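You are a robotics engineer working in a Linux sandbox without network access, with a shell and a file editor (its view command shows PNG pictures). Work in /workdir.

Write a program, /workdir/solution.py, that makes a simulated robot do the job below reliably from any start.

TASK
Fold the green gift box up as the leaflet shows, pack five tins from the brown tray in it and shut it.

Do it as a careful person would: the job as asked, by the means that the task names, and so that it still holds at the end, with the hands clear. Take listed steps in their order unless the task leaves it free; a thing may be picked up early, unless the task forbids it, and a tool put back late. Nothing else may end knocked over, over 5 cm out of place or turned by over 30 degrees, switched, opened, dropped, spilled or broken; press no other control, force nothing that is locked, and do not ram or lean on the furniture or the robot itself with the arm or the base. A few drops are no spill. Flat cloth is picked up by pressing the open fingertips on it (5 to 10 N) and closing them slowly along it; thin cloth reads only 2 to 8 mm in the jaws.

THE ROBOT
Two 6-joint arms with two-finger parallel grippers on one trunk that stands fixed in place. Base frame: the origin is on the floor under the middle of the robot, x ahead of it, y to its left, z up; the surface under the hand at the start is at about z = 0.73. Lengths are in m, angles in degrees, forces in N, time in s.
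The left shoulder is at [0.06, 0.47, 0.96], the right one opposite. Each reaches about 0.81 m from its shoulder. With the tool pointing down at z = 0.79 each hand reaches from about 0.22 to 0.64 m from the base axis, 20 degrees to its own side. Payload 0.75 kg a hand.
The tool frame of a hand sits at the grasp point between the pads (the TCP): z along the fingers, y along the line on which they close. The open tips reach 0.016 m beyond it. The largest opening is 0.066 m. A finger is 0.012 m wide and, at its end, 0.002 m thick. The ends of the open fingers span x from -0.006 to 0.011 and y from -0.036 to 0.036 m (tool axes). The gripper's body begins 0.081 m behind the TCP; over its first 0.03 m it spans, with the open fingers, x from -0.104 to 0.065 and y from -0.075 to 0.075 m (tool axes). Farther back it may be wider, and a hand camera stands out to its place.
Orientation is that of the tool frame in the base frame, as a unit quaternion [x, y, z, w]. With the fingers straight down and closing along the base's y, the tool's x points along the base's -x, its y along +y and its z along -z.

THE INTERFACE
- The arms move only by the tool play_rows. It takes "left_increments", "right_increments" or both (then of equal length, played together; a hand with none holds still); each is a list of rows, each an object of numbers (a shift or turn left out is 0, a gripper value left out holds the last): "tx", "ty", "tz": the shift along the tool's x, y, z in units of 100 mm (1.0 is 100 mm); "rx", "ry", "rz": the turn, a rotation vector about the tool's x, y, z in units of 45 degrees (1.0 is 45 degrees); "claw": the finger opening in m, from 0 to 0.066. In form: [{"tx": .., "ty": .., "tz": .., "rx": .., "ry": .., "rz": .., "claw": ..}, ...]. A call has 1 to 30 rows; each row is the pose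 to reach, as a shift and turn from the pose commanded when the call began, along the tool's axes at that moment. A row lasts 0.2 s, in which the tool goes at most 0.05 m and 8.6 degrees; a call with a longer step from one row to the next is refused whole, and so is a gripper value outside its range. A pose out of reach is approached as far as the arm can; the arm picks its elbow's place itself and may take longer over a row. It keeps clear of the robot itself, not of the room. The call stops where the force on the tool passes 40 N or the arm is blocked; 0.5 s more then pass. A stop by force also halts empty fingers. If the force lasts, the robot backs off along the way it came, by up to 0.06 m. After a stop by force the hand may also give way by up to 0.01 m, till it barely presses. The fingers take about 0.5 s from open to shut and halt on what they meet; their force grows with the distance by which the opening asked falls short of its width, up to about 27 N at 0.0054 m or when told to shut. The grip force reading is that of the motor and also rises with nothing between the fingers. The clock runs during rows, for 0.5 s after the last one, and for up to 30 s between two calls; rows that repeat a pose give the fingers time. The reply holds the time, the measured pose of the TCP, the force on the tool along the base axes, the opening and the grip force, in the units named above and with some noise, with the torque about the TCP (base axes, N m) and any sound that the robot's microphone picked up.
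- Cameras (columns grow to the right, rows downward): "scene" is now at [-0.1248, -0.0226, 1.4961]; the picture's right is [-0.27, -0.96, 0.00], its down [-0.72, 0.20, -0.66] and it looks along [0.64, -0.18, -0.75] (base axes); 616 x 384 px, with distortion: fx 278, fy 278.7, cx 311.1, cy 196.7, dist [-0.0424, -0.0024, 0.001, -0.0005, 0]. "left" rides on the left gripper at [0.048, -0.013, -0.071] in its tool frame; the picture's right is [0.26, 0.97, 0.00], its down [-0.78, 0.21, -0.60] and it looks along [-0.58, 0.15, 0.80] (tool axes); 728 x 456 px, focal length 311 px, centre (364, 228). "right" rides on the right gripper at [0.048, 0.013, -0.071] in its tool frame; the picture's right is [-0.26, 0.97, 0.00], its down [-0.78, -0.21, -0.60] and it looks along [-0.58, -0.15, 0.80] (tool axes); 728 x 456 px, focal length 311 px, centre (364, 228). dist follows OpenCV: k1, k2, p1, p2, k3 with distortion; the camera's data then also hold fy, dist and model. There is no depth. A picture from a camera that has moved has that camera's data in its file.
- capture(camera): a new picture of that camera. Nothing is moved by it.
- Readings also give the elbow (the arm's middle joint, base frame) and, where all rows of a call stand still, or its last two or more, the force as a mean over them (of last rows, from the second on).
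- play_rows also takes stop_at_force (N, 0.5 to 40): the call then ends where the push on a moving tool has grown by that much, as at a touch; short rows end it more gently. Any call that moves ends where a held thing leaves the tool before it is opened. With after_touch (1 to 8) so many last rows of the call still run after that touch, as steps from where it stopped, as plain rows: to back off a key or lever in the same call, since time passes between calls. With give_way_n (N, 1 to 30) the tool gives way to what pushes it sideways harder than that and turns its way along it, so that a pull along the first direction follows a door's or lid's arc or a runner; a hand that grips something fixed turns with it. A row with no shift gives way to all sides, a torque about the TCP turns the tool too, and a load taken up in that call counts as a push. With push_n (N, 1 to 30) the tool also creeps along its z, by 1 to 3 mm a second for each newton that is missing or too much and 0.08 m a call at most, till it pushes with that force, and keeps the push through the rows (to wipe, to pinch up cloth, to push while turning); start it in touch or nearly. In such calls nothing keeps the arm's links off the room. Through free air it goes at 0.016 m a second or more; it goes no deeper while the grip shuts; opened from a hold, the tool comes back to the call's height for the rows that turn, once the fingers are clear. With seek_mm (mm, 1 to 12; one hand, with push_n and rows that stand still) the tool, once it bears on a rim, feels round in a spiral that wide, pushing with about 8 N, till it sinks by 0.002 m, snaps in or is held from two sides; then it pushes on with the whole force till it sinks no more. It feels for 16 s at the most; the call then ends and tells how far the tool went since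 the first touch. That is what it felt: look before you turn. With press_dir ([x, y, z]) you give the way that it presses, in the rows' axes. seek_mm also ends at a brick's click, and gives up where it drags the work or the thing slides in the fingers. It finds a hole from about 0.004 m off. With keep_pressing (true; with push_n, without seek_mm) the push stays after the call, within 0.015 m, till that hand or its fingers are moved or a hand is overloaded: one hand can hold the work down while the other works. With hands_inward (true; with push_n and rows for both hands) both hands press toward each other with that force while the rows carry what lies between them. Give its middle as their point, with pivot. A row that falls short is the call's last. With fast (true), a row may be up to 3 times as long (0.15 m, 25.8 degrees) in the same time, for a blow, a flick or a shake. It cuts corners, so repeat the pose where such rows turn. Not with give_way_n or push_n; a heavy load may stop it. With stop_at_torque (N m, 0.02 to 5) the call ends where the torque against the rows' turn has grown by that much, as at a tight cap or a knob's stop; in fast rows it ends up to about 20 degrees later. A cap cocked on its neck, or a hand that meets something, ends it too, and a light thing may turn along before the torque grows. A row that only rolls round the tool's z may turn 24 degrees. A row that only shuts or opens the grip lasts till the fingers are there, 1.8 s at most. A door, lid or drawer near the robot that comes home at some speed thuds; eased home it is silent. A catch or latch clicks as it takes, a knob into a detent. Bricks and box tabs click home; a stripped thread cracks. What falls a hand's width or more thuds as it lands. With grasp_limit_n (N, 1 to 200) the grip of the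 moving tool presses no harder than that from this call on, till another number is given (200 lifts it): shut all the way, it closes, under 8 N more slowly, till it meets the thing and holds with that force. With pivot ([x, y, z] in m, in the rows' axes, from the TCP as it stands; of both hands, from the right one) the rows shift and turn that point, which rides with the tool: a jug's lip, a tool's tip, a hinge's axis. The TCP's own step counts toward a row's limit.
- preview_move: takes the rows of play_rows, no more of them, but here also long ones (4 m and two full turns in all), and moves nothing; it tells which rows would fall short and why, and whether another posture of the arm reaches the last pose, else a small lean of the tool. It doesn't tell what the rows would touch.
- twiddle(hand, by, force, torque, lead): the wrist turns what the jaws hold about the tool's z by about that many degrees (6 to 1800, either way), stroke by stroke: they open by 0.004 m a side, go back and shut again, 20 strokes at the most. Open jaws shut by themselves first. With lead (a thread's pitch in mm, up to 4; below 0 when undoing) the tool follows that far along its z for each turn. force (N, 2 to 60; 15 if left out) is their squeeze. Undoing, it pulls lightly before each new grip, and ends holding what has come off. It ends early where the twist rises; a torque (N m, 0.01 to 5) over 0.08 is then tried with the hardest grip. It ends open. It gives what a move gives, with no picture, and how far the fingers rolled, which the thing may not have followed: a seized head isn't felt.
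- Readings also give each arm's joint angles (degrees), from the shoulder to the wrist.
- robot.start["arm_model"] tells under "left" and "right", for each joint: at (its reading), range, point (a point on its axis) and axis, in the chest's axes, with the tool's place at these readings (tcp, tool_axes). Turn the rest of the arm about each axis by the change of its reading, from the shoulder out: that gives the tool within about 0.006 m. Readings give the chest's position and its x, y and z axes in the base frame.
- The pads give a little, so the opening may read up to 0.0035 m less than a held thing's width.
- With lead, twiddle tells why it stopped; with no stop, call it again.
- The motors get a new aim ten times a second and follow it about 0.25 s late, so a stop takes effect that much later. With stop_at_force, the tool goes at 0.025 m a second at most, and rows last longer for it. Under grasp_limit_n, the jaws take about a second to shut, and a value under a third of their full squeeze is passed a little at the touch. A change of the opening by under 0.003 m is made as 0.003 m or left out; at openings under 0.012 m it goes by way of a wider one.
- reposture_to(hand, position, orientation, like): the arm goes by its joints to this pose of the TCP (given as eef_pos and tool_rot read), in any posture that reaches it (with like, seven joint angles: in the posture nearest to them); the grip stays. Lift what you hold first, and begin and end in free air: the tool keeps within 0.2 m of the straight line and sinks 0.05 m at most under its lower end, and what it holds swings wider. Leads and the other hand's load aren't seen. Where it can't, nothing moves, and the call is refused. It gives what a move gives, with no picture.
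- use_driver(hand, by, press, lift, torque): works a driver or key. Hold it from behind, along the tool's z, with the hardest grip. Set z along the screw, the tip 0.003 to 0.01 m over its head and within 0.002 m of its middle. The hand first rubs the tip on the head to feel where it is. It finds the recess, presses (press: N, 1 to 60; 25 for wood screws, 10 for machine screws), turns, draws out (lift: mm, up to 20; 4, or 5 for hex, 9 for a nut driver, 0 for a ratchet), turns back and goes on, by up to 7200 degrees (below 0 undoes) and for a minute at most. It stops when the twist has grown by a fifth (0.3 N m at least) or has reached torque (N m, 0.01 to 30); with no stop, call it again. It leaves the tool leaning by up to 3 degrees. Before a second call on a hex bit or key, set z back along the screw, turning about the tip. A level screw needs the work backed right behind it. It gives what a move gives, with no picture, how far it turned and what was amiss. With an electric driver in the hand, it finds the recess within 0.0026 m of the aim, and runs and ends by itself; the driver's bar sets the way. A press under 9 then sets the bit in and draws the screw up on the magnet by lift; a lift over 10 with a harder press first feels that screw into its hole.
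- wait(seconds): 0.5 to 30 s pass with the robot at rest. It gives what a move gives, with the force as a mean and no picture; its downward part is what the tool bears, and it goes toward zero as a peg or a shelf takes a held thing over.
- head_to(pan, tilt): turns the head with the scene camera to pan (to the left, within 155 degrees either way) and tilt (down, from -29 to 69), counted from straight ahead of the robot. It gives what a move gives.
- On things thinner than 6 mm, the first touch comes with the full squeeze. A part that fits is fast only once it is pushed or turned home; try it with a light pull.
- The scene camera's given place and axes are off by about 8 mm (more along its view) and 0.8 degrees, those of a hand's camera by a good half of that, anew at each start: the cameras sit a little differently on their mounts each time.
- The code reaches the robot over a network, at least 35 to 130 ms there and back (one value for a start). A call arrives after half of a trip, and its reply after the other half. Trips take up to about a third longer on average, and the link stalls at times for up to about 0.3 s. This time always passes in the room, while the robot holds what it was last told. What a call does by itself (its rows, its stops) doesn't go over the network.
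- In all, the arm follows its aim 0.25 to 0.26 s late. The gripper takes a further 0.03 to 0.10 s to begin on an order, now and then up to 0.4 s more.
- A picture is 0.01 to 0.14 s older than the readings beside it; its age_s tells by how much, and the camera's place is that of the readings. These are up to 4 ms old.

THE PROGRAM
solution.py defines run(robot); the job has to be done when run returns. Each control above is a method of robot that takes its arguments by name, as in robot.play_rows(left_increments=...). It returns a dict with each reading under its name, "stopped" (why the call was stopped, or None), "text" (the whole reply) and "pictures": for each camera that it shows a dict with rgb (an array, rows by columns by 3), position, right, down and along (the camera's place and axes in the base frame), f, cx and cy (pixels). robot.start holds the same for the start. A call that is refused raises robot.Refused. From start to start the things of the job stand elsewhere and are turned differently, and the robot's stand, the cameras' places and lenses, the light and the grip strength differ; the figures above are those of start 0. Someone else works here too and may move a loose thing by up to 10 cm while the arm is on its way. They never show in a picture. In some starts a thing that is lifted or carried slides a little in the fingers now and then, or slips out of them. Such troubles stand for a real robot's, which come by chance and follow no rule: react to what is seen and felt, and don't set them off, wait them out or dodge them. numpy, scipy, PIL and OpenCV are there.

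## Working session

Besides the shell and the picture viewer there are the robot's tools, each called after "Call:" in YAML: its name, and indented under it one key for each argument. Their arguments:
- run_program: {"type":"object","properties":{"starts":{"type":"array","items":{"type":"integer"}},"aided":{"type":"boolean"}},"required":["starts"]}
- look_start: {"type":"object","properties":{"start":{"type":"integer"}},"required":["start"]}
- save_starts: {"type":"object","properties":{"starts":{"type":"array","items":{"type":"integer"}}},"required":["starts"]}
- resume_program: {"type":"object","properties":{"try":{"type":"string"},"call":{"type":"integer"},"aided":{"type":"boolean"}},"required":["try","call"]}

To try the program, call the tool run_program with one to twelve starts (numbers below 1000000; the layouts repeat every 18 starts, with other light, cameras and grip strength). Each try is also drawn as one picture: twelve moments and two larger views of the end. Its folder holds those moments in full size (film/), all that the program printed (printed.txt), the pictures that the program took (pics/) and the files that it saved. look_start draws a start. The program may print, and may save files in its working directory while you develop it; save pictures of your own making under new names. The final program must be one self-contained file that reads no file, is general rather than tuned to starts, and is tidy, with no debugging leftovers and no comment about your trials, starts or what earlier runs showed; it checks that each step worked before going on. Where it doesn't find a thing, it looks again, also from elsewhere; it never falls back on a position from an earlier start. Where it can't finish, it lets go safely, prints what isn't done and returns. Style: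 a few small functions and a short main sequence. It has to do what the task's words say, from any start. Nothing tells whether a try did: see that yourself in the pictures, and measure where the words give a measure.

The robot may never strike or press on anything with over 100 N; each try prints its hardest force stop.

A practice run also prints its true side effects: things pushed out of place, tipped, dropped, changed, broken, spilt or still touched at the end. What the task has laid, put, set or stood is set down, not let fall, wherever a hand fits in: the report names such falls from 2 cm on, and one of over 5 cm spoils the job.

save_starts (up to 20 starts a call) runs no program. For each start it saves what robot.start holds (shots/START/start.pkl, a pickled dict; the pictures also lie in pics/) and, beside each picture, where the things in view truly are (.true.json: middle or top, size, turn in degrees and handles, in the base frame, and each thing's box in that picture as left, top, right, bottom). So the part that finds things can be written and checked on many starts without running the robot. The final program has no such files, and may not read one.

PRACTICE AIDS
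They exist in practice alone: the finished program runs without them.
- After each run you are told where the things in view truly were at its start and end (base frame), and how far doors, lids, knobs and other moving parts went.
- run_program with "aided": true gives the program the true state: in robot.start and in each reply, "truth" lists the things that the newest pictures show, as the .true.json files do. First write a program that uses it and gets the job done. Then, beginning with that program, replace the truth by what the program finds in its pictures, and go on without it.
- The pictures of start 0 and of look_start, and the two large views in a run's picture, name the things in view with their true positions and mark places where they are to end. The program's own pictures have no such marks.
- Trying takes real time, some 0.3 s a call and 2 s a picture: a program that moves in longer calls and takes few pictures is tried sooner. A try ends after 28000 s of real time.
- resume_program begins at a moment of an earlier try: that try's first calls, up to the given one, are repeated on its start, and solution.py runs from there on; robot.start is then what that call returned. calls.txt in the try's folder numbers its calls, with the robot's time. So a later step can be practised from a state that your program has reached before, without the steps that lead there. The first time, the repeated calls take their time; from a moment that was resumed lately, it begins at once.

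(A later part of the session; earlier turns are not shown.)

```bash
cd /workdir && wc -l src/*.py && cat src/a_core.py
```

```text
  348 src/a_core.py
  172 src/b_vision.py
  177 src/c_box.py
  205 src/d_room.py
  505 src/e_steps.py
  104 src/f_lid.py
  133 src/g_tins.py
  103 src/h_setup.py
 1747 total
"""Folds a mailer box, packs five tins into it and shuts it.

Lengths are in mm and angles in degrees; joint angles alone are in radians. Poses are 4x4 matrices.
A hand's pose is that of the point midway between the ends of its fingers.
"""
from contextlib import suppress
from itertools import product

import cv2
import numpy as np
from scipy.ndimage import map_coordinates
from scipy.optimize import minimize
from scipy.spatial.transform import Rotation

TABLE = 730.0
DEG = np.pi / 180


class Failed(Exception):
    """A step of the job could not be done."""


class Slipped(Failed):
    """A move ended because something left the fingers."""


def attempt():
    """For a step whose outcome is looked at afterwards."""
    return suppress(Failed)


# ---------------------------------------------------------------- geometry

def shift(x=0.0, y=0.0, z=0.0):
    pose = np.eye(4)
    pose[:3, 3] = x, y, z
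    return pose


def turn(x=0.0, y=0.0, z=0.0):
    pose = np.eye(4)
    pose[:3, :3] = cv2.Rodrigues(np.array([x, y, z]) * DEG)[0]
    return pose


def nudge(six):
    return shift(*six[:3]) @ turn(*six[3:])


inv = np.linalg.inv
norm = np.linalg.norm


def apply(pose, points):
    moved = np.asarray(points, float) @ np.swapaxes(pose[..., :3, :3], -1, -2)
    return moved + (pose[:3, 3] if pose.ndim == 2 else pose[..., None, :3, 3])


def between(a, b):
    """Shift and rotation vector that lead from pose a to pose b, in the outer axes."""
    return np.r_[b[:3, 3] - a[:3, 3], Rotation.from_matrix(b[:3, :3] @ a[:3, :3].T).as_rotvec() / DEG]


def blend(a, b, share):
    step = between(a, b) * share
    pose = turn(*step[3:]) @ a
    pose[:3, 3] = a[:3, 3] + step[:3]
    return pose


def steps(a, b, mm, degrees):
    step = between(a, b)
    return max(1, int(np.ceil(max(norm(step[:3]) / mm, norm(step[3:]) / degrees))))


# ---------------------------------------------------------------- the arms

LINKS = [(0, 0, 0), (59.55, 0, 300), (0, 0, 200), (0, 0, 100), (0, 0, 105), (0, 0, 95)]
AXES = [2, 1, 1, 2, 1, 2]
MASSES = np.array([0, 1.0, 0.32, 0.41, 0.12, 0.75])
LIMITS = np.array([[-175, -104, 2, -175, -105, -175], [175, 70, 178, 175, 126, 175]]) * DEG
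STIFFNESS = np.array([43, 265, 227, 50, 50, 10])
FINGER_ENDS = shift(3, 0, 16)
# Spread of an arm's errors: joint zeros, sag per load, link lengths, its stand, its camera's mount.
ARM_SPREAD = np.r_[np.array([1, 0.7, 0.7, 2.5, 2, 3]) * DEG, np.array([0.01, 0.04, 0.08, 0.3, 0.2, 1]) * DEG,
                   1.5, 1.5, 10, 10, 4, 0.5, 0.5, 1, 5, 5, 8, 0.5, 0.5, 0.5]


def chain(q, stretch=(0, 0)):
    """Hand pose, joint places and joint axes, counted from the shoulder."""
    axes, places, rot, at = [], [], np.eye(3), np.zeros(3)
    for angle, axis, link, extra in zip(q, AXES, LINKS, (0, *stretch, 0, 0, 0)):
        c, s = np.cos(angle), np.sin(angle)
        axes.append(rot[:, axis])
        places.append(at)
        rot = rot @ ([[c, -s, 0], [s, c, 0], [0, 0, 1]] if axis == 2 else [[c, 0, s], [0, 1, 0], [-s, 0, c]])
        at = at + rot @ link + rot[:, 2] * extra
    pose = shift(*at)
    pose[:3, :3] = rot
    return pose @ FINGER_ENDS, np.array(places), np.array(axes)


def jacobian(q):
    pose, places, axes = chain(q)
    return np.vstack([np.cross(axes, pose[:3, 3] - places).T, axes.T / DEG])


def weight_torques(q):
    _, places, axes = chain(q)
    middles = (places + np.vstack([places[1:], places[5]])) / 2
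    levers = np.cumsum((middles * MASSES[:, None])[::-1], 0)[::-1] - places * np.cumsum(MASSES[::-1])[::-1, None]
    return 9.81e-3 * (levers[:, 0] * axes[:, 1] - levers[:, 1] * axes[:, 0])


class Arm:
    """One arm, with a model of its errors and of how its soft joints trail their aims."""

    def __init__(self, name, reading):
        self.name = name
        self.side = 1 if name == "left" else -1
        self.shoulder = shift(60, 470 * self.side, 960)
        self.errors = np.zeros(len(ARM_SPREAD))
        self.read(reading)
        self.goal = self.q
        self.aim = self.nominal(self.q)
        self.claw = self.width
        self.way = np.zeros(6)
        self.astray = False
        self.mount = shift(44.8, -12.8 * self.side, -86.7) @ turn(z=165.1 * self.side) @ turn(y=36.64) @ turn(z=-90)
        # Lag of each joint, in degrees, per term of lag_terms; refined by a Kalman filter as the arm moves.
        self.lag = np.array([[0, 0, 0.18, 0], [0, -0.06, 0.1, 0.11], [0, 0.03, 0.15, 0.11],
                             [0, 0, 0.25, 0], [0, 0, 0.23, 0], [0, 0, 0.22, 0]])
        self.lag_spread = np.array([np.diag(s) ** 2 for s in (
            [0.1, 0, 0.05, 0], [0.2, 0.06, 0.1, 0.03], [0.2, 0.1, 0.1, 0.04],
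            [0.3, 1, 0.06, 0.1], [0.3, 1, 0.06, 0.1], [0.3, 1, 0.06, 0])])

    def read(self, reading):
        """Takes the joints from the reading, refined by the more finely given tool pose."""
        flip = -self.side
        q = np.delete(reading[self.name + "_joint angles"], 2) * DEG * [flip, 1, 1, flip, 1, flip]
        tool = shift(*np.multiply(reading[self.name + "_eef_pos"], 1000))
        tool[:3, :3] = Rotation.from_quat(reading[self.name + "_tool_rot"]).as_matrix()
        miss = between(self.nominal(q), tool @ FINGER_ENDS)
        self.q = q + np.linalg.lstsq(np.vstack([jacobian(q), np.eye(6) * 2 / DEG]), np.r_[miss, np.zeros(6)])[0]
        self.width = reading[self.name + "_width"] * 1000
        self.squeeze = reading[self.name + "_finger_force"]
        self.force = np.array(reading[self.name + "_contact_force"])

    def holds(self):
        return self.width > 0.8

    def nominal(self, q):
        return self.shoulder @ chain(q)[0]

    def pose(self, q=None, errors=None):
        """Where the hand truly is."""
        q = self.q if q is None else q
        e = self.errors if errors is None else errors
        return self.shoulder @ nudge(e[14:20]) @ chain(q + e[:6] + e[6:12] * weight_torques(q), e[12:14])[0]

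    def bias(self):
        """How far off the robot's own reckoning puts the hand, by which it keeps clear of itself."""
        q = self.solve_nominal(shift(330, 250 * self.side, TABLE) @ turn(y=180), None)
        return apply(self.nominal(q), (0, 0, -110)) - apply(self.pose(q), (0, 0, -110))

    def camera_mount(self, errors=None):
        e = self.errors if errors is None else errors
        return shift(*e[20:23]) @ self.mount @ turn(*e[23:])

    def solve(self, pose, near=None):
        """Joints that put the hand at the pose, with the wrist bent as it is at near; None where there are none."""
        q = self.solve_nominal(pose, near)
        wanted = pose
        for _ in range(4):
            true = self.solve_nominal(wanted, q)
            q = true - self.errors[:6] - self.errors[6:12] * weight_torques(q)
            wanted = pose @ inv(self.pose(q)) @ self.nominal(true)
        inside = np.all((q > LIMITS[0] + 2 * DEG) & (q < LIMITS[1] - 2 * DEG))
        return q if inside and norm(between(self.pose(q), pose)) < 1 else None

    def solve_nominal(self, pose, near):
        return min(self.postures(pose)[0], key=lambda q: abs(q[3] - (0 if near is None else near[3])))

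    def postures(self, poses):
        """The joints of a faultless arm for the poses, for both ways of bending the wrist, and the reach to spare."""
        local = inv(self.shoulder) @ poses @ inv(FINGER_ENDS)
        x, y, z = np.moveaxis(local[..., :3, 3] - 200 * local[..., :3, 2], -1, 0)
        upper, crook = np.hypot(59.55, 300), np.arctan2(59.55, 300)
        far = np.sqrt(x * x + y * y + z * z)
        span = far.clip(50, 600)
        waist = np.arctan2(y, x)
        shoulder = np.arctan2(np.hypot(x, y), z) - np.arccos((upper**2 + span**2 - 300**2) / (2 * upper * span)) - crook
        elbow = np.arccos((span**2 - upper**2 - 300**2) / (600 * upper)) + crook
        rot = np.moveaxis(local, (-2, -1), (0, 1))
        out, across = np.cos(waist) * rot[0] + np.sin(waist) * rot[1], np.cos(waist) * rot[1] - np.sin(waist) * rot[0]
        c, s = np.cos(shoulder + elbow), np.sin(shoulder + elbow)
        down, along = c * out - s * rot[2], s * out + c * rot[2]
        return np.array([np.stack([waist, shoulder, elbow, np.arctan2(way * across[2], way * down[2]),
                                   way * np.arccos(along[2].clip(-1, 1)), np.arctan2(way * along[1], -way * along[0])], -1)
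                         for way in (1, -1)]), 600 - far

    def joint_path(self, a, b):
        count = max(steps(self.pose(a), self.pose(b), 35, 7), int(abs(a - b).max() / DEG / 7))
        return np.linspace(a, b, count + 1)[1:]

    @staticmethod
    def lag_terms(q, way, relief=0.0):
        load = weight_torques(q)
        return np.stack([np.ones(6), load, way, way * abs(load + relief)], 1)

    def aims(self, path, force):
        """The poses to command so that the joints come to follow the path while the hand exerts the force."""
        aims = []
        for q in path:
            self.way = np.clip(self.way + (q - self.goal) / (0.05 * DEG), -1, 1)
            relief = -force @ jacobian(q)[:3] / 1000
            way = self.way * np.where(self.way * relief > 1, 0.3, 1)
            lag = (self.lag * self.lag_terms(q, way, relief)).sum(1) * DEG
            aims.append(self.nominal(q + lag - relief / STIFFNESS))
            self.goal = q
        return aims

    def wanting(self):
        """The force that would take the hand from where it is to its goal."""
        levers = jacobian(self.q)[:3]
        return np.linalg.solve(levers / STIFFNESS @ levers.T / 1000 + 0.5 * np.eye(3), levers @ (self.goal - self.q))

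    def learn(self, before):
        """Learns the lag from the joints that have just moved freely."""
        lags = (self.solve_nominal(self.aim, self.q) - self.q) / DEG
        for j, terms in enumerate(self.lag_terms(self.q, self.way)):
            if (self.q[j] - before[j]) * self.way[j] > 0.15 * DEG and abs(lags[j]) < 4:
                self.lag_spread[j][0, 0] += 0.05**2
                gain = self.lag_spread[j] @ terms / (terms @ self.lag_spread[j] @ terms + 0.2**2)
                self.lag[j] += gain * (lags[j] - self.lag[j] @ terms)
                self.lag_spread[j] -= np.outer(gain, terms @ self.lag_spread[j])


class Rig:
    """The robot: both arms and the cameras."""

    def __init__(self, robot):
        self.robot = robot
        self.left, self.right = self.arms = Arm("left", robot.start), Arm("right", robot.start)
        self.head_errors = np.zeros(6)
        self.aside = self.box = self.room = None
        self.clicks = 0

    def other(self, arm):
        return self.arms[arm is self.left]

    def play(self, arm, path, claws=None, free=True, press=0.0, push=(0, 0), **options):
        """Leads the arm along a path of joint angles, one a row, pressing down and pushing sideways (newtons)."""
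        rows, last, claw = [], arm.aim, arm.claw
        for aim, wanted in zip(arm.aims(path, np.array([*push[:2], -press])), claws or [claw] * len(path)):
            claw = claw if abs(wanted - claw) < 3 and 0.1 < wanted < 65.9 else wanted
            count = steps(last, aim, 44, 8.3)
            rows += [(blend(last, aim, (i + 1) / count), claw) for i in range(count)]
            last = aim
        before = arm.q
        for first in range(0, len(rows), 30):
            part = rows[first:first + 30]
            moves = [between(np.eye(4), FINGER_ENDS @ inv(arm.aim) @ aim @ inv(FINGER_ENDS)) for aim, _ in part]
            increments = [dict(zip(("tx", "ty", "tz", "rx", "ry", "rz"), np.r_[move[:3] / 100, move[3:] / 45].tolist()))
                          for move in moves]
            for row, (_, claw) in zip(increments, part):
                if claw != arm.claw:
                    row["claw"], arm.claw = min(float(claw) / 1000, 0.066), claw
            self.reply = self.robot.play_rows(**{arm.name + "_increments": increments}, **options)
            arm.aim = part[-1][0]
            self.check(arm)
        if free and not press and not arm.astray:
            arm.learn(before)

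    def read(self):
        for arm in self.arms:
            arm.read(self.reply)
        self.clicks += sum(line.count("click") for line in self.reply["text"].splitlines() if line.startswith("heard"))

    def check(self, arm):
        """Takes in the reply to a move of that arm. A stop leaves both arms aiming at where they are."""
        self.read()
        why = self.reply["stopped"]
        if why:
            for each in self.arms:
                each.goal, each.aim = each.q, each.nominal(each.q)
            arm.claw = arm.width
            raise (Slipped if "left the tool" in why else Failed)(f"the {arm.name} arm: {why}")
        if "out of reach" in self.reply["text"]:
            arm.aim = arm.nominal(arm.q + arm.solve_nominal(arm.aim, arm.q) - arm.goal)
            arm.goal, arm.astray = arm.q, True
            raise Failed(f"the {arm.name} arm fell short")

    def move(self, arm, *poses, claw=None, pace=8, free=True, **options):
        """Moves the hand straight from pose to pose, pace mm a row. A pose may be a pair with an opening."""
        path, claws, q, last = [], [], arm.goal, arm.pose(arm.goal)
        opening = arm.claw if claw is None else claw
        for pose in poses:
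            pose, wanted = pose if isinstance(pose, tuple) else (pose, opening)
            count = steps(last, pose, pace, min(pace * 0.75, 6))
            for share in np.arange(1, count + 1) / count:
                q, before = arm.solve(blend(last, pose, share), q), q
                if q is None:
                    raise Failed(f"the {arm.name} hand cannot reach {pose[:3, 3].round()}")
                rows = 1 + int(abs(q - before).max() / DEG / 10)
                path.extend(np.linspace(before, q, rows + 1)[1:])
                claws += [opening + (wanted - opening) * share] * rows
            last, opening = pose, wanted
        self.play(arm, path, claws, free, **options)

    def swing(self, arm, goal, claw=None):
        """Turns the joints straight to the goal.

        Rows cannot lead the wrist past its straight posture, nor an arm whose aim is not known exactly.
        """
        path = list(arm.joint_path(arm.q, goal))
        if arm.astray or min(abs(q[4]) for q in path) < 12 * DEG:
            tool, flip = arm.nominal(goal) @ inv(FINGER_ENDS), -arm.side
            with suppress(self.robot.Refused):
                self.reply = self.robot.reposture_to(
                    hand=arm.name, position=(tool[:3, 3] / 1000).tolist(),
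                    orientation=Rotation.from_matrix(tool[:3, :3]).as_quat().tolist(),
                    like=np.insert(goal * [flip, 1, 1, flip, 1, flip] / DEG, 2, 0).tolist())
                arm.goal, arm.aim, arm.astray, path = goal, arm.nominal(goal), False, []
                self.check(arm)
        self.play(arm, path + [goal], [arm.claw if claw is None else claw] * (len(path) + 1))

    def settle(self, arm, pose, within=1.3, tries=3):
        """Corrects the hand until it rests at the pose."""
        for _ in range(tries):
            if norm(between(arm.pose(), pose)[:3]) < within:
                return
            arm.goal = arm.q
            self.play(arm, [arm.solve(pose, arm.q)] * 2)

    def wait(self, seconds):
        if seconds:
            self.reply = self.robot.wait(seconds=float(seconds))
            self.read()

    def look(self, arm=None):
        """A picture from that arm's camera, or else from the head's."""
        name = arm.name if arm else "scene"
        view = View(self.robot.capture(camera=name)["pictures"][name])
        view.pose = arm.pose() @ arm.camera_mount() if arm else view.pose @ nudge(self.head_errors)
        return view
```

```bash
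cd /workdir && cat src/e_steps.py
```

```text
# ---------------------------------------------------------------- poses of a hand on the box

def hand(x, y, z, yaw, lean_x=0.0, lean_y=0.0):
    """A hand that points down, its camera facing yaw, its wrist leaning so many degrees towards +x and +y."""
    return shift(x, y, z) @ turn(-lean_y, lean_x) @ turn(z=yaw) @ turn(y=180)


def pressing(u, v, yaw, lean, height=0.0):
    """Both fingertips on the flat card."""
    return shift(u, v, CARD + 5 * abs(np.sin(lean * DEG)) + height) @ turn(z=yaw) @ turn(y=180 + lean)


class Grip:
    """Poses of a hand whose fingers close across a panel.

    The panel's slope counts from flat, the hand's roll from upright towards the inside.
    """

    def __init__(self, box, name, lean, yaw, along):
        a, b, *others = PANELS[name][1]
        line = (b - a) / norm(b - a)
        self.crease = shift(*(a + b) / 2 + line * along)
        self.crease[:3, :2] = np.c_[np.cross(line, (0, 0, 1)), line]
        self.width = -apply(inv(self.crease), others)[:, 0].min()
        self.wrist = shift(z=5 * abs(np.sin(lean * DEG))) @ turn(x=lean) @ turn(z=yaw) @ turn(y=180)
        self.box, self.name = box, name

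    def lookout(self):
        return self.crease @ shift(25, 0, 115) @ self.wrist @ shift(x=25)

    def pinch(self, inset, roll, opening, height=0.0):
        """The inner fingertip on the card, so far inside the crease."""
        height += CARD / 2 + 2.1 * np.sin(max(roll, 0) * DEG)
        return self.crease @ shift(inset, 0, height) @ turn(y=roll) @ shift(-opening / 2) @ self.wrist

    def edge(self, slope, **folds):
        """The panel's free edge, with its own crease giving way."""
        state = {**self.box.state, **folds}
        state[self.name] += slope - sum(state[name] for name in CREASES.get(self.name, [self.name]))
        return self.box.frame(self.name, state) @ self.crease @ shift(-self.width, 0, -CARD / 2)

    def fork(self, slope, roll, depth, opening, **folds):
        """The panel's edge against the outer finger, so deep between the fingers."""
        return self.edge(slope, **folds) @ turn(y=roll - slope) @ shift(opening / 2 + depth / 10, 0, -depth) @ self.wrist

    def push(self, slope, roll, depth, opening):
        """The outer fingertip on the panel's outside, so far from its edge."""
        return self.edge(slope) @ shift(depth) @ turn(y=roll - slope) @ shift(opening / 2) @ self.wrist

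    def ear(self, angle, height=0.0):
        """Astride the upper edge of an ear."""
        far, back = np.sign(self.crease[:2, 3])
        spot = shift(far * (116 + height), back * 122, CARD / 2) @ turn(y=90 * far)
        return self.box.frame(self.name, {self.name: angle}) @ spot @ self.wrist

    def curl(self, front, over, roll, gap):
        """The inner fingertip on the lining's outside and the outer one so far off the wall; with that opening.

        Rim and lining together are folded by the angle over.
        """
        rim = max(over / 6, over - 122)
        spot = self.box.frame("lining", {"front": front, "rim": rim, "lining": over - rim}) @ self.crease @ shift(-37, 0, -1.5)
        opening = np.clip((spot[1, 3] + 93 + gap) / np.cos(roll * DEG), 9, 66)
        return spot @ turn(y=roll - front - over) @ shift(-opening / 2) @ self.wrist, opening

    def clamp(self, height, roll=0.0):
        """Astride the finished front wall."""
        return shift(self.crease[0, 3], WALL, height) @ turn(z=90) @ turn(y=roll) @ self.wrist


WALL = -88.2
STATIONS = {"near side": (0, 55, -55), "far side": (0, 55, -55), "near wing": (15, -15, 45), "far wing": (-15, 15, -45),
            "flap": (0, 40, -40)}


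def grips(box, name, leans=(0, 12, -12, 25, -25)):
    return [Grip(box, name, *way) for way in product(leans, (90, -90), STATIONS.get(name, [0]))]


# ---------------------------------------------------------------- handling the box

def lead(rig, arm, *poses, **options):
    """Moves the hand through poses that are given on the box."""
    box = rig.box.pose()
    rig.move(arm, *[(box @ each[0], each[1]) if isinstance(each, tuple) else box @ each for each in poses], **options)


def follow(rig, arm, *poses):
    """The same against a load, making up step by step for what the soft joints yield."""
    force = np.zeros(3)
    for pose in poses:
        for _ in range(3):
            with suppress(Slipped):
                lead(rig, arm, pose, free=False, push=force[:2], press=-force[2])
                tell(rig, arm, 'f' + str(force.round()))
                force = np.clip(force + arm.wanting(), -10, 10)
                if norm(between(arm.pose(), arm.pose(arm.goal))[:3]) < 5:
                    break
        tell(rig, arm, 'curl')


def survey(rig, arm=None, slid=6.0):
    """Measures the box with the head's camera and that arm's. Gives the head's view."""
    box, views = rig.box, [rig.look(each) for each in dict.fromkeys((arm, None))]
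    best = (6, box.state)
    for size in (slid, 25, 50):
        box.measure(views, size)
        best = miss, box.state = min(best, (box.mismatch(views), box.state), key=lambda each: each[0])
        rig.misses = [miss]
        if miss < 2:
            break
    if miss >= 6:
        raise Failed("the box does not look as it should")
    box.loose = {}
    return views[-1]


def reach_for(rig, arm, ways, claw=66):
    """Brings the hand to the start of the best of the ways."""
    way, joints = choose(rig, arm, ways)
    start = rig.box.pose() @ ways[way][0]
    if steps(arm.pose(), start, 25, 12) > 1 or abs(joints - arm.q).max() > 1:
        travel(rig, arm, start, joints, claw)
    return way


def approach(rig, arm, ways):
    """The same, with a look at the box from there."""
    before = arm.q
    way = reach_for(rig, arm, ways)
    if arm.q is not before:
        survey(rig, arm)
    return way


def look_over(rig):
    """Surveys the box afresh; if it has loose panels, with a hand above them."""
    loose = rig.box.loose
    with attempt():
        survey(rig, slid=20)
    if loose:
        u, v, _ = np.mean([apply(rig.box.frame(name), PANELS[name][1]).mean(0) for name in loose], 0)
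        rig.box.loose = loose
        reach_for(rig, rig.left, {way: [pressing(u, v, *way) @ shift(z=-190)] * 2
                                  for way in product(range(0, 360, 45), (15, 0, -15, 30))})
        survey(rig, rig.left, 12)


def hold_ways(spots, start=(0, 0, 110)):
    return {spot: [shift(*start) @ pressing(*spot), pressing(*spot)] for spot in spots}


def bear_on(rig, arm, pose, force, push=(0, 0)):
    """Presses down at the pose, less hard if the reading comes near the robot's limit. Gives the force used."""
    used = min(force, 8)
    while True:
        lead(rig, arm, pose, pace=5, press=used, push=np.multiply(push, used > 8))
        tell(rig, arm, f'bear{used:.0f}')
        more = min(force - used, (29 - norm(arm.force)) / 1.5)
        if more < 2:
            return used
        used += more


def hold_down(rig, arm, ways, force):
    spot = approach(rig, arm, ways)
    lead(rig, arm, shift(z=10) @ pressing(*spot), claw=20, pace=20)
    bear_on(rig, arm, pressing(*spot), force)
    return pressing(*spot)


def hold_for(rig, arm, holds, force, ways, *tasks):
    """Holds the box down in such a way that the other hand can work along one of the ways."""
    make_room(rig, (arm, holds), (rig.other(arm), ways), *tasks)
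    holds = sparing(rig, arm, holds, ways)
    if room_for(rig, arm, holds, alone=False) < min(ROOMY, room_for(rig, arm, holds)):
        park(rig, rig.other(arm))
    return hold_down(rig, arm, holds, force)


def withdraw(rig, arm, *poses, **options):
    """Moves the hand away from what it touches, and goes on if the robot stops at that."""
    with attempt():
        return rig.move(arm, *poses, pace=18, free=False, **options)
    rig.move(arm, poses[-1], pace=18, free=False, **options)


def let_go(rig, arm, height=100):
    withdraw(rig, arm, shift(z=10) @ arm.pose(), shift(z=height) @ arm.pose())


def way_out(rig, arm):
    """The room that the hand has on its best way up from the work, and the end of that way."""
    pose = arm.pose()
    rise = max(TABLE + 130 - pose[2, 3], 40)
    ends = [shift(z=rise) @ pose, pose @ shift(z=-rise), shift(0, rise / 3 * arm.side, rise) @ pose]
    ways = np.array([[blend(pose, end, share) for share in (0.3, 0.6, 1)] for end in ends])
    rooms = leeway(rig, arm, ways, alone=False)[0].max(0).clip(None, ROOMY)
    return rooms.max(), ends[rooms.argmax()]


def stand_back(rig):
    """Lets go of everything and takes both hands away, the freer one first."""
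    busy = [arm for arm in rig.arms if not is_parked(arm)]
    for arm in busy:
        with attempt():
            withdraw(rig, arm, shift(z=3) @ arm.pose(), (shift(z=6) @ arm.pose(), 66), grasp_limit_n=200)
    for arm in sorted(busy, key=lambda arm: -way_out(rig, arm)[0]):
        with attempt():
            withdraw(rig, arm, way_out(rig, arm)[1])
        with attempt():
            park(rig, arm)


def take(rig, arm, grip):
    """Shuts the fingers on a raised panel. Gives the hand's roll and how deep the panel lies between them."""
    slope = rig.box.slope(grip.name)
    roll = max(slope - 90, -13)
    depth = min(grip.edge(slope)[2, 3] - 1.2, 18)
    askew = (roll + 90 - slope) * DEG
    opening = depth * (np.tan(askew) - 0.1) + CARD / np.cos(askew)
    ready = grip.fork(slope, roll, depth, opening + 4)
    lead(rig, arm, ready @ shift(z=-depth - 15), ready, claw=opening + 16, pace=18)
    rig.settle(arm, rig.box.pose() @ ready, within=1.5 if depth < 18 else 3)
    tell(rig, arm, 'in', grip)
    lead(rig, arm, ready, shift(z=3 * askew) @ ready, claw=0, free=False)
    return roll, depth


def release(rig, arm, opening):
    withdraw(rig, arm, arm.pose(), arm.pose() @ shift(z=-35), claw=opening, grasp_limit_n=200)


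def slide_box(rig, place):
    """Slides the box over the table: by a side that stands, or else with the fingertips on its bottom."""
    stages = [blend(np.eye(4), inv(rig.box.pose()) @ on_table(*place), share) for share in (0, 0.5, 1)]
    ways = {grip: [grip.lookout(), grip.fork(77, -13, 18, 2)] for name in rig.box.standing() for grip in grips(rig.box, name)}
    ways = ways or hold_ways((0, v, yaw, lean) for lean in (0, 20, -20) for v in (60, 20) for yaw in range(0, 360, 45))
    ways = {way: [above, *(stage @ on for stage in stages), stages[-1] @ above] for way, (above, on) in ways.items()}
    arm = max(rig.arms, key=lambda arm: min(ROOMY, room_for(rig, arm, ways)))
    park(rig, rig.other(arm))
    if rig.box.standing():
        grip = approach(rig, arm, ways)
        held = grip.fork(rig.box.slope(grip.name), *take(rig, arm, grip), 0)
        lead(rig, arm, *[stage @ held for stage in stages[1:]], pace=10)
        rig.box.put(arm.pose() @ inv(held))
        release(rig, arm, 30)
    else:
        held, way = hold_down(rig, arm, ways, 8), (place - rig.box.place())[:2]
        lead(rig, arm, stages[-1] @ held, pace=10, press=8, push=4 * way / (norm(way) + 5))
        rig.box.put(arm.pose() @ inv(held))
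        let_go(rig, arm, 50)
    rig.move(arm, shift(z=65) @ arm.pose(), claw=66, pace=25)
    survey(rig, arm, slid=10)
    if arm is rig.right:
        park(rig, arm)


def make_room(rig, *tasks):
    """Slides the box to where the hands have room for the tasks, if need be. Tells whether it did."""
    for slides in range(3):
        place = best_place(rig, tasks)
        if place is None:
            return slides > 0
        slide_box(rig, place)
    return True


# ---------------------------------------------------------------- raising a panel from the table

SPAN = 63.0


def pinch_ways(box, name):
    return {grip: [grip.lookout(), *(grip.pinch(SPAN - grip.width, roll, 66) for roll in (-3, 15, 40))]
            for grip in grips(box, name, (0, 10, -10))}


def bend_ways(box, name):
    start = [(14, -13, 10, 24)] * int(box.slope(name) < 25) + [(max(box.slope(name), 36), -13, 18, 14)]
    end = (135, 46, 18, 2) if name in (*SIDES, "lining") else (168, 47, 12, 2)
    return {grip: [grip.lookout(), *(grip.fork(*each) for each in (*start, (100, 15, 18, 2), end))]
            for grip in grips(box, name)}


def pinch_up(rig, arm, grip):
    """Lifts a panel that lies flat: one finger presses beside its crease, the other takes its edge along.

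    A crease yields more easily when bent slowly. Gives the roll up to which the edge stayed on the finger.
    """
    inset, raised, reached = SPAN - grip.width, grip.edge(rig.box.slope(grip.name))[2, 3], 0

    def rolled(roll):
        c, s = inset * np.cos(roll * DEG), inset * np.sin(roll * DEG)
        return grip.pinch(inset, roll, min(arm.width + 2, c + np.sqrt(grip.width**2 - (s + CARD / 2 + raised) ** 2)))

    above = grip.pinch(inset, -2.1, 66, 6)
    lead(rig, arm, shift(z=15) @ above, above, claw=66, pace=20)
    rig.settle(arm, rig.box.pose() @ above)
    with attempt():
        press = bear_on(rig, arm, grip.pinch(inset, -2.1, 66), 26)
        lead(rig, arm, *[grip.pinch(inset, -2.1, SPAN - 2)] * 2, claw=46, grasp_limit_n=12, press=press)
        tell(rig, arm, 'sq', grip)
        for first, last, squeeze in ((-1.5, 6, 12), (6.5, 14, 12), (15, 25, 12), (26, 38, 10)):
            press += min(0, 30 - norm(arm.force))
            lead(rig, arm, *map(rolled, np.linspace(first, last, 12)), grasp_limit_n=squeeze, press=press)
            tell(rig, arm, 'sq', grip)
            if arm.squeeze < 3:
                break
            reached = last
    pose = arm.pose()
    withdraw(rig, arm, shift(z=5) @ pose, (shift(z=12) @ pose, 66), (shift(z=20) @ pose, 66))
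    withdraw(rig, arm, shift(z=35) @ pose, claw=66, grasp_limit_n=200)
    return reached


def press_over(rig, arm, grip, top, seconds):
    """Presses a panel, held by its faces and leaning far inwards, down to the slope top."""
    lead(rig, arm, *[grip.push(slope, 45, 12, opening) for slope, opening in ((138, 3), (148, 5), (158, 7))],
         press=12, grasp_limit_n=12, pace=5)
    tell(rig, arm, 'over', grip)
    lead(rig, arm, (grip.push(160, 35, 12, 14), 14), *[(grip.push(top, 0, 12, 28), 28)] * 2, press=12)
    rig.wait(seconds)
    tell(rig, arm, 'top', grip)
    lead(rig, arm, *[grip.push(slope, 0, 12, 28) for slope in (140, 115, 85)], free=False, grasp_limit_n=200)


def bend(rig, arm, grip, top, seconds):
    """Takes a raised panel between the fingers and bends it on; with a deep grip as far as the slope top."""
    held = False
    with suppress(Slipped):
        roll, depth = take(rig, arm, grip)
        for rolls in ((roll + 5, 5), np.linspace(5, min(top - 91, 46), 4)[1:])[int(arm.width < 2.5):]:
            askew = np.arctan2(max(arm.width - 2, 0), depth + 2) / DEG
            if arm.holds():
                lead(rig, arm, *[grip.fork(roll + 90 - askew, roll, depth, arm.width) for roll in rolls], free=False)
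        tell(rig, arm, 'roll', grip)
        held = arm.holds()
        if held and depth > 14 and top > 140:
            press_over(rig, arm, grip, top, seconds)
        else:
            rig.wait(seconds * (held and depth > 14))
            lead(rig, arm, grip.fork(100 - askew, 10, depth, arm.width), free=False)
    release(rig, arm, 50)
    return held


def raise_panel(rig, name, least, top, seconds):
    """Folds a panel until it stays at the least slope, by holding it bent to the slope top for a while."""
    arm, lost = rig.left, False
    for _ in range(12):
        slope = rig.box.slope(name)
        if slope >= least:
            return
        flat = slope < (24 if lost else 8)
        make_room(rig, (arm, bend_ways(rig.box, name)), *[(arm, pinch_ways(rig.box, name))] * int(flat))
        grip = approach(rig, arm, (pinch_ways if flat else bend_ways)(rig.box, name))
        rig.box.loose = {name: (max(slope - 6, 0), 116)}
        if flat:
            rig.box.loose, lost = {name: (max(slope - 3, pinch_up(rig, arm, grip) - 30, 0), 36)}, False
        else:
            lost = not bend(rig, arm, grip, top, seconds)
        lead(rig, arm, grip.lookout(), claw=66, pace=25)
        survey(rig, arm)
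    raise Failed(f"the {name} does not come up")


# ---------------------------------------------------------------- ears and front wall

def ear_ways(box, name):
    return {grip: [grip.ear(box.state[name], 90), *map(grip.ear, np.linspace(box.state[name], 140, 5)), grip.ear(95, 90)]
            for grip in grips(box, name, (0, 12, -12))}


FRONT_HOLDS = hold_ways((u, -180, -90 * way, lean * way) for way in (1, -1) for lean in (45, 35) for u in (0, 35, -35))


def turn_ear(rig, name):
    """Turns an ear in while the other hand keeps the box from turning with it."""
    arm, angle = rig.left, rig.box.state[name]
    hold_for(rig, rig.right, FRONT_HOLDS, 12, ear_ways(rig.box, name))
    grip = approach(rig, arm, ear_ways(rig.box, name))
    rig.box.loose = {name: (0, 100)}
    lead(rig, arm, grip.ear(angle, 35), grip.ear(angle), claw=24, pace=18)
    lead(rig, arm, grip.ear(angle), claw=0, free=False)
    tell(rig, arm, 'sq')
    if arm.holds():
        lead(rig, arm, *map(grip.ear, np.linspace(angle, 140, 13)[1:]), free=False)
        rig.wait(15)
        tell(rig, arm, 'top')
        angle = 95
        lead(rig, arm, *map(grip.ear, (123, 106, angle)), free=False)
        rig.box.state[name] = 82 if arm.holds() else 40
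    release(rig, arm, 24)
    lead(rig, arm, grip.ear(angle, 90), claw=66, pace=25)
    let_go(rig, rig.right, 110)
    rig.box.loose = {name: (rig.box.state[name] - 30, 100)}
    survey(rig, arm)


def fold_ears(rig):
    for name in EARS * 3:
        if rig.box.state[name] < 72:
            turn_ear(rig, name)
    park(rig, rig.right)
    if min(rig.box.state[name] for name in EARS) < 72:
        raise Failed("an ear does not stay in")


# Stages of rolling the front wall over the ears, as Grip.curl takes them.
CURL = ((35, 52, -42, 200), (50, 64, -42, 200), (65, 71, -42, 40), (77, 80, -34, 30), (84, 95, -18, 12),
        (86, 112, -8, 8), (88, 129, -2, 5), (90, 144, 0, 2), (90, 158, 0, 0), (90, 172, 0, 0))
INSIDE_HOLDS = hold_ways((0, 10, 90 * way + aside, lean * way)
                         for way, lean in ((1, 35), (1, 45), (-1, 50)) for aside in (0, 15, -15))
CREST_PRESSES = hold_ways(((u, -86.5, 90 * way + aside, lean * way, 48) for lean in (20, 12, 27) for aside in (0, -20, 20)
                           for u in (50, 68) for way in (1, -1)), (0, 25, 32))
LOCKED = {**dict.fromkeys([*SIDES, "near front ear", "far front ear", "front"], 89.5), "rim": 84, "lining": 96}


def wall_grips(box):
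    """Grips on the lining that leave the other hand room on the wall's top."""
    return [Grip(box, "lining", *way) for way in ((0, 90, 35), (-12, 90, 35), (-12, -90, 52), (-22, -90, 40), (-22, 90, 35))]


def curl_ways(box):
    return {grip: [grip.lookout(), grip.fork(77, -13, 18, 2, front=0), grip.fork(90, 0, 18, 2, front=70),
                   shift(0, -25) @ grip.curl(*CURL[0])[0], *(grip.curl(*stage)[0] for stage in CURL[1::2])]
            for grip in wall_grips(box)}


def lift_front(rig, grip):
    """Breaks the front wall's crease by lifting the wall by its lining."""
    arm = rig.right
    take(rig, arm, grip)
    follow(rig, arm, *[grip.fork(80 + front / 7, front / 7 - 10, 18, 2, front=front) for front in (15, 35, 55, 72)])
    rig.wait(5)
    lead(rig, arm, grip.fork(85, -5, 18, 2, front=37), free=False)
    if not arm.holds():
        raise Failed("the lining slipped out")
    release(rig, arm, 40)
    rig.box.state.update(front=37, rim=8, lining=37)


def curl_front(rig, grip):
    """Pushes the lining over the ears with one finger and squeezes the doubled wall."""
    arm, state = rig.right, rig.box.state
    over = state["rim"] + state["lining"]
    stages = [stage for stage in CURL if stage[1] > min(over, 125)]
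    slope = rig.box.slope("lining") * DEG
    start = shift(0, -25 * np.sin(slope), -25 * np.cos(slope)) @ grip.curl(state["front"], over, stages[0][2], 200)[0]
    lead(rig, arm, shift(z=40) @ start, start, claw=66, pace=20)
    follow(rig, arm, *[grip.curl(*stage) for stage in stages], (grip.clamp(17), 0))
    if not 6 < arm.width < 14:
        raise Failed("the front wall is not between the fingers")
    state.update(front=90, rim=60, lining=120)


def click_tabs(rig):
    """One hand presses on the wall's top while the other strokes the lining down, until the tabs click."""
    left, right = rig.arms
    let_go(rig, left, 70)
    spot = reach_for(rig, left, CREST_PRESSES, claw=3)
    for aside in (0, -3, 3, -6, 0):
        rig.box.put(rig.box.pose() @ shift(y=(inv(rig.box.pose()) @ right.pose())[1, 3] - WALL))
        crest, clamp = shift(y=aside) @ pressing(*spot), right.pose()
        lead(rig, left, shift(z=22) @ crest, shift(z=12) @ crest, claw=3, pace=15)
        rig.settle(left, rig.box.pose() @ shift(z=12) @ crest)
        bear_on(rig, left, crest, 8)
        tell(rig, left, 'crest')
        if left.pose()[2, 3] > TABLE + 52:
            bear_on(rig, left, crest, 28, push=-3 * rig.box.pose()[:2, 1])
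            for squeeze, press in ((8, 12), (8, 18), (6, 18), (6, 22), (200, 12)):
                with suppress(Slipped):
                    rig.move(right, *[shift(z=-3) @ clamp] * 3, press=press, free=False, grasp_limit_n=squeeze)
                tell(rig, right, 'top')
            if rig.clicks:
                rig.move(right, right.pose(), claw=30, free=False)
                return rig.wait(20)
            rig.move(right, *[shift(z=3) @ clamp] * 2, press=-8, free=False, grasp_limit_n=5)
        let_go(rig, left, TABLE + 75 - left.pose()[2, 3])
    raise Failed("the tabs do not click")


def fold_front(rig):
    """Stands the front wall up, rolls its lining over the ears and sees that it stays so."""
    box, sprung = rig.box, {"front": (0, 66), "rim": (0, 34), "lining": (30, 76)}
    if not rig.clicks:
        raise_panel(rig, "lining", 35, 120, 0)
        hold_for(rig, rig.left, INSIDE_HOLDS, 18, curl_ways(box), (rig.left, CREST_PRESSES))
        grip = approach(rig, rig.right, sparing(rig, rig.right, curl_ways(box), CREST_PRESSES))
        box.loose = sprung
        if box.state["front"] < 25:
            lift_front(rig, grip)
        curl_front(rig, grip)
        click_tabs(rig)
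    box.state.update(LOCKED)
    box.loose = {"front": (40, 90)}
    stand_back(rig)
    survey(rig, slid=12)
    if box.state["front"] < 75:
        rig.clicks, box.loose = 0, sprung
        raise Failed("the front wall has sprung open")
    box.state.update(LOCKED)
    box.locked = LOCKED
```

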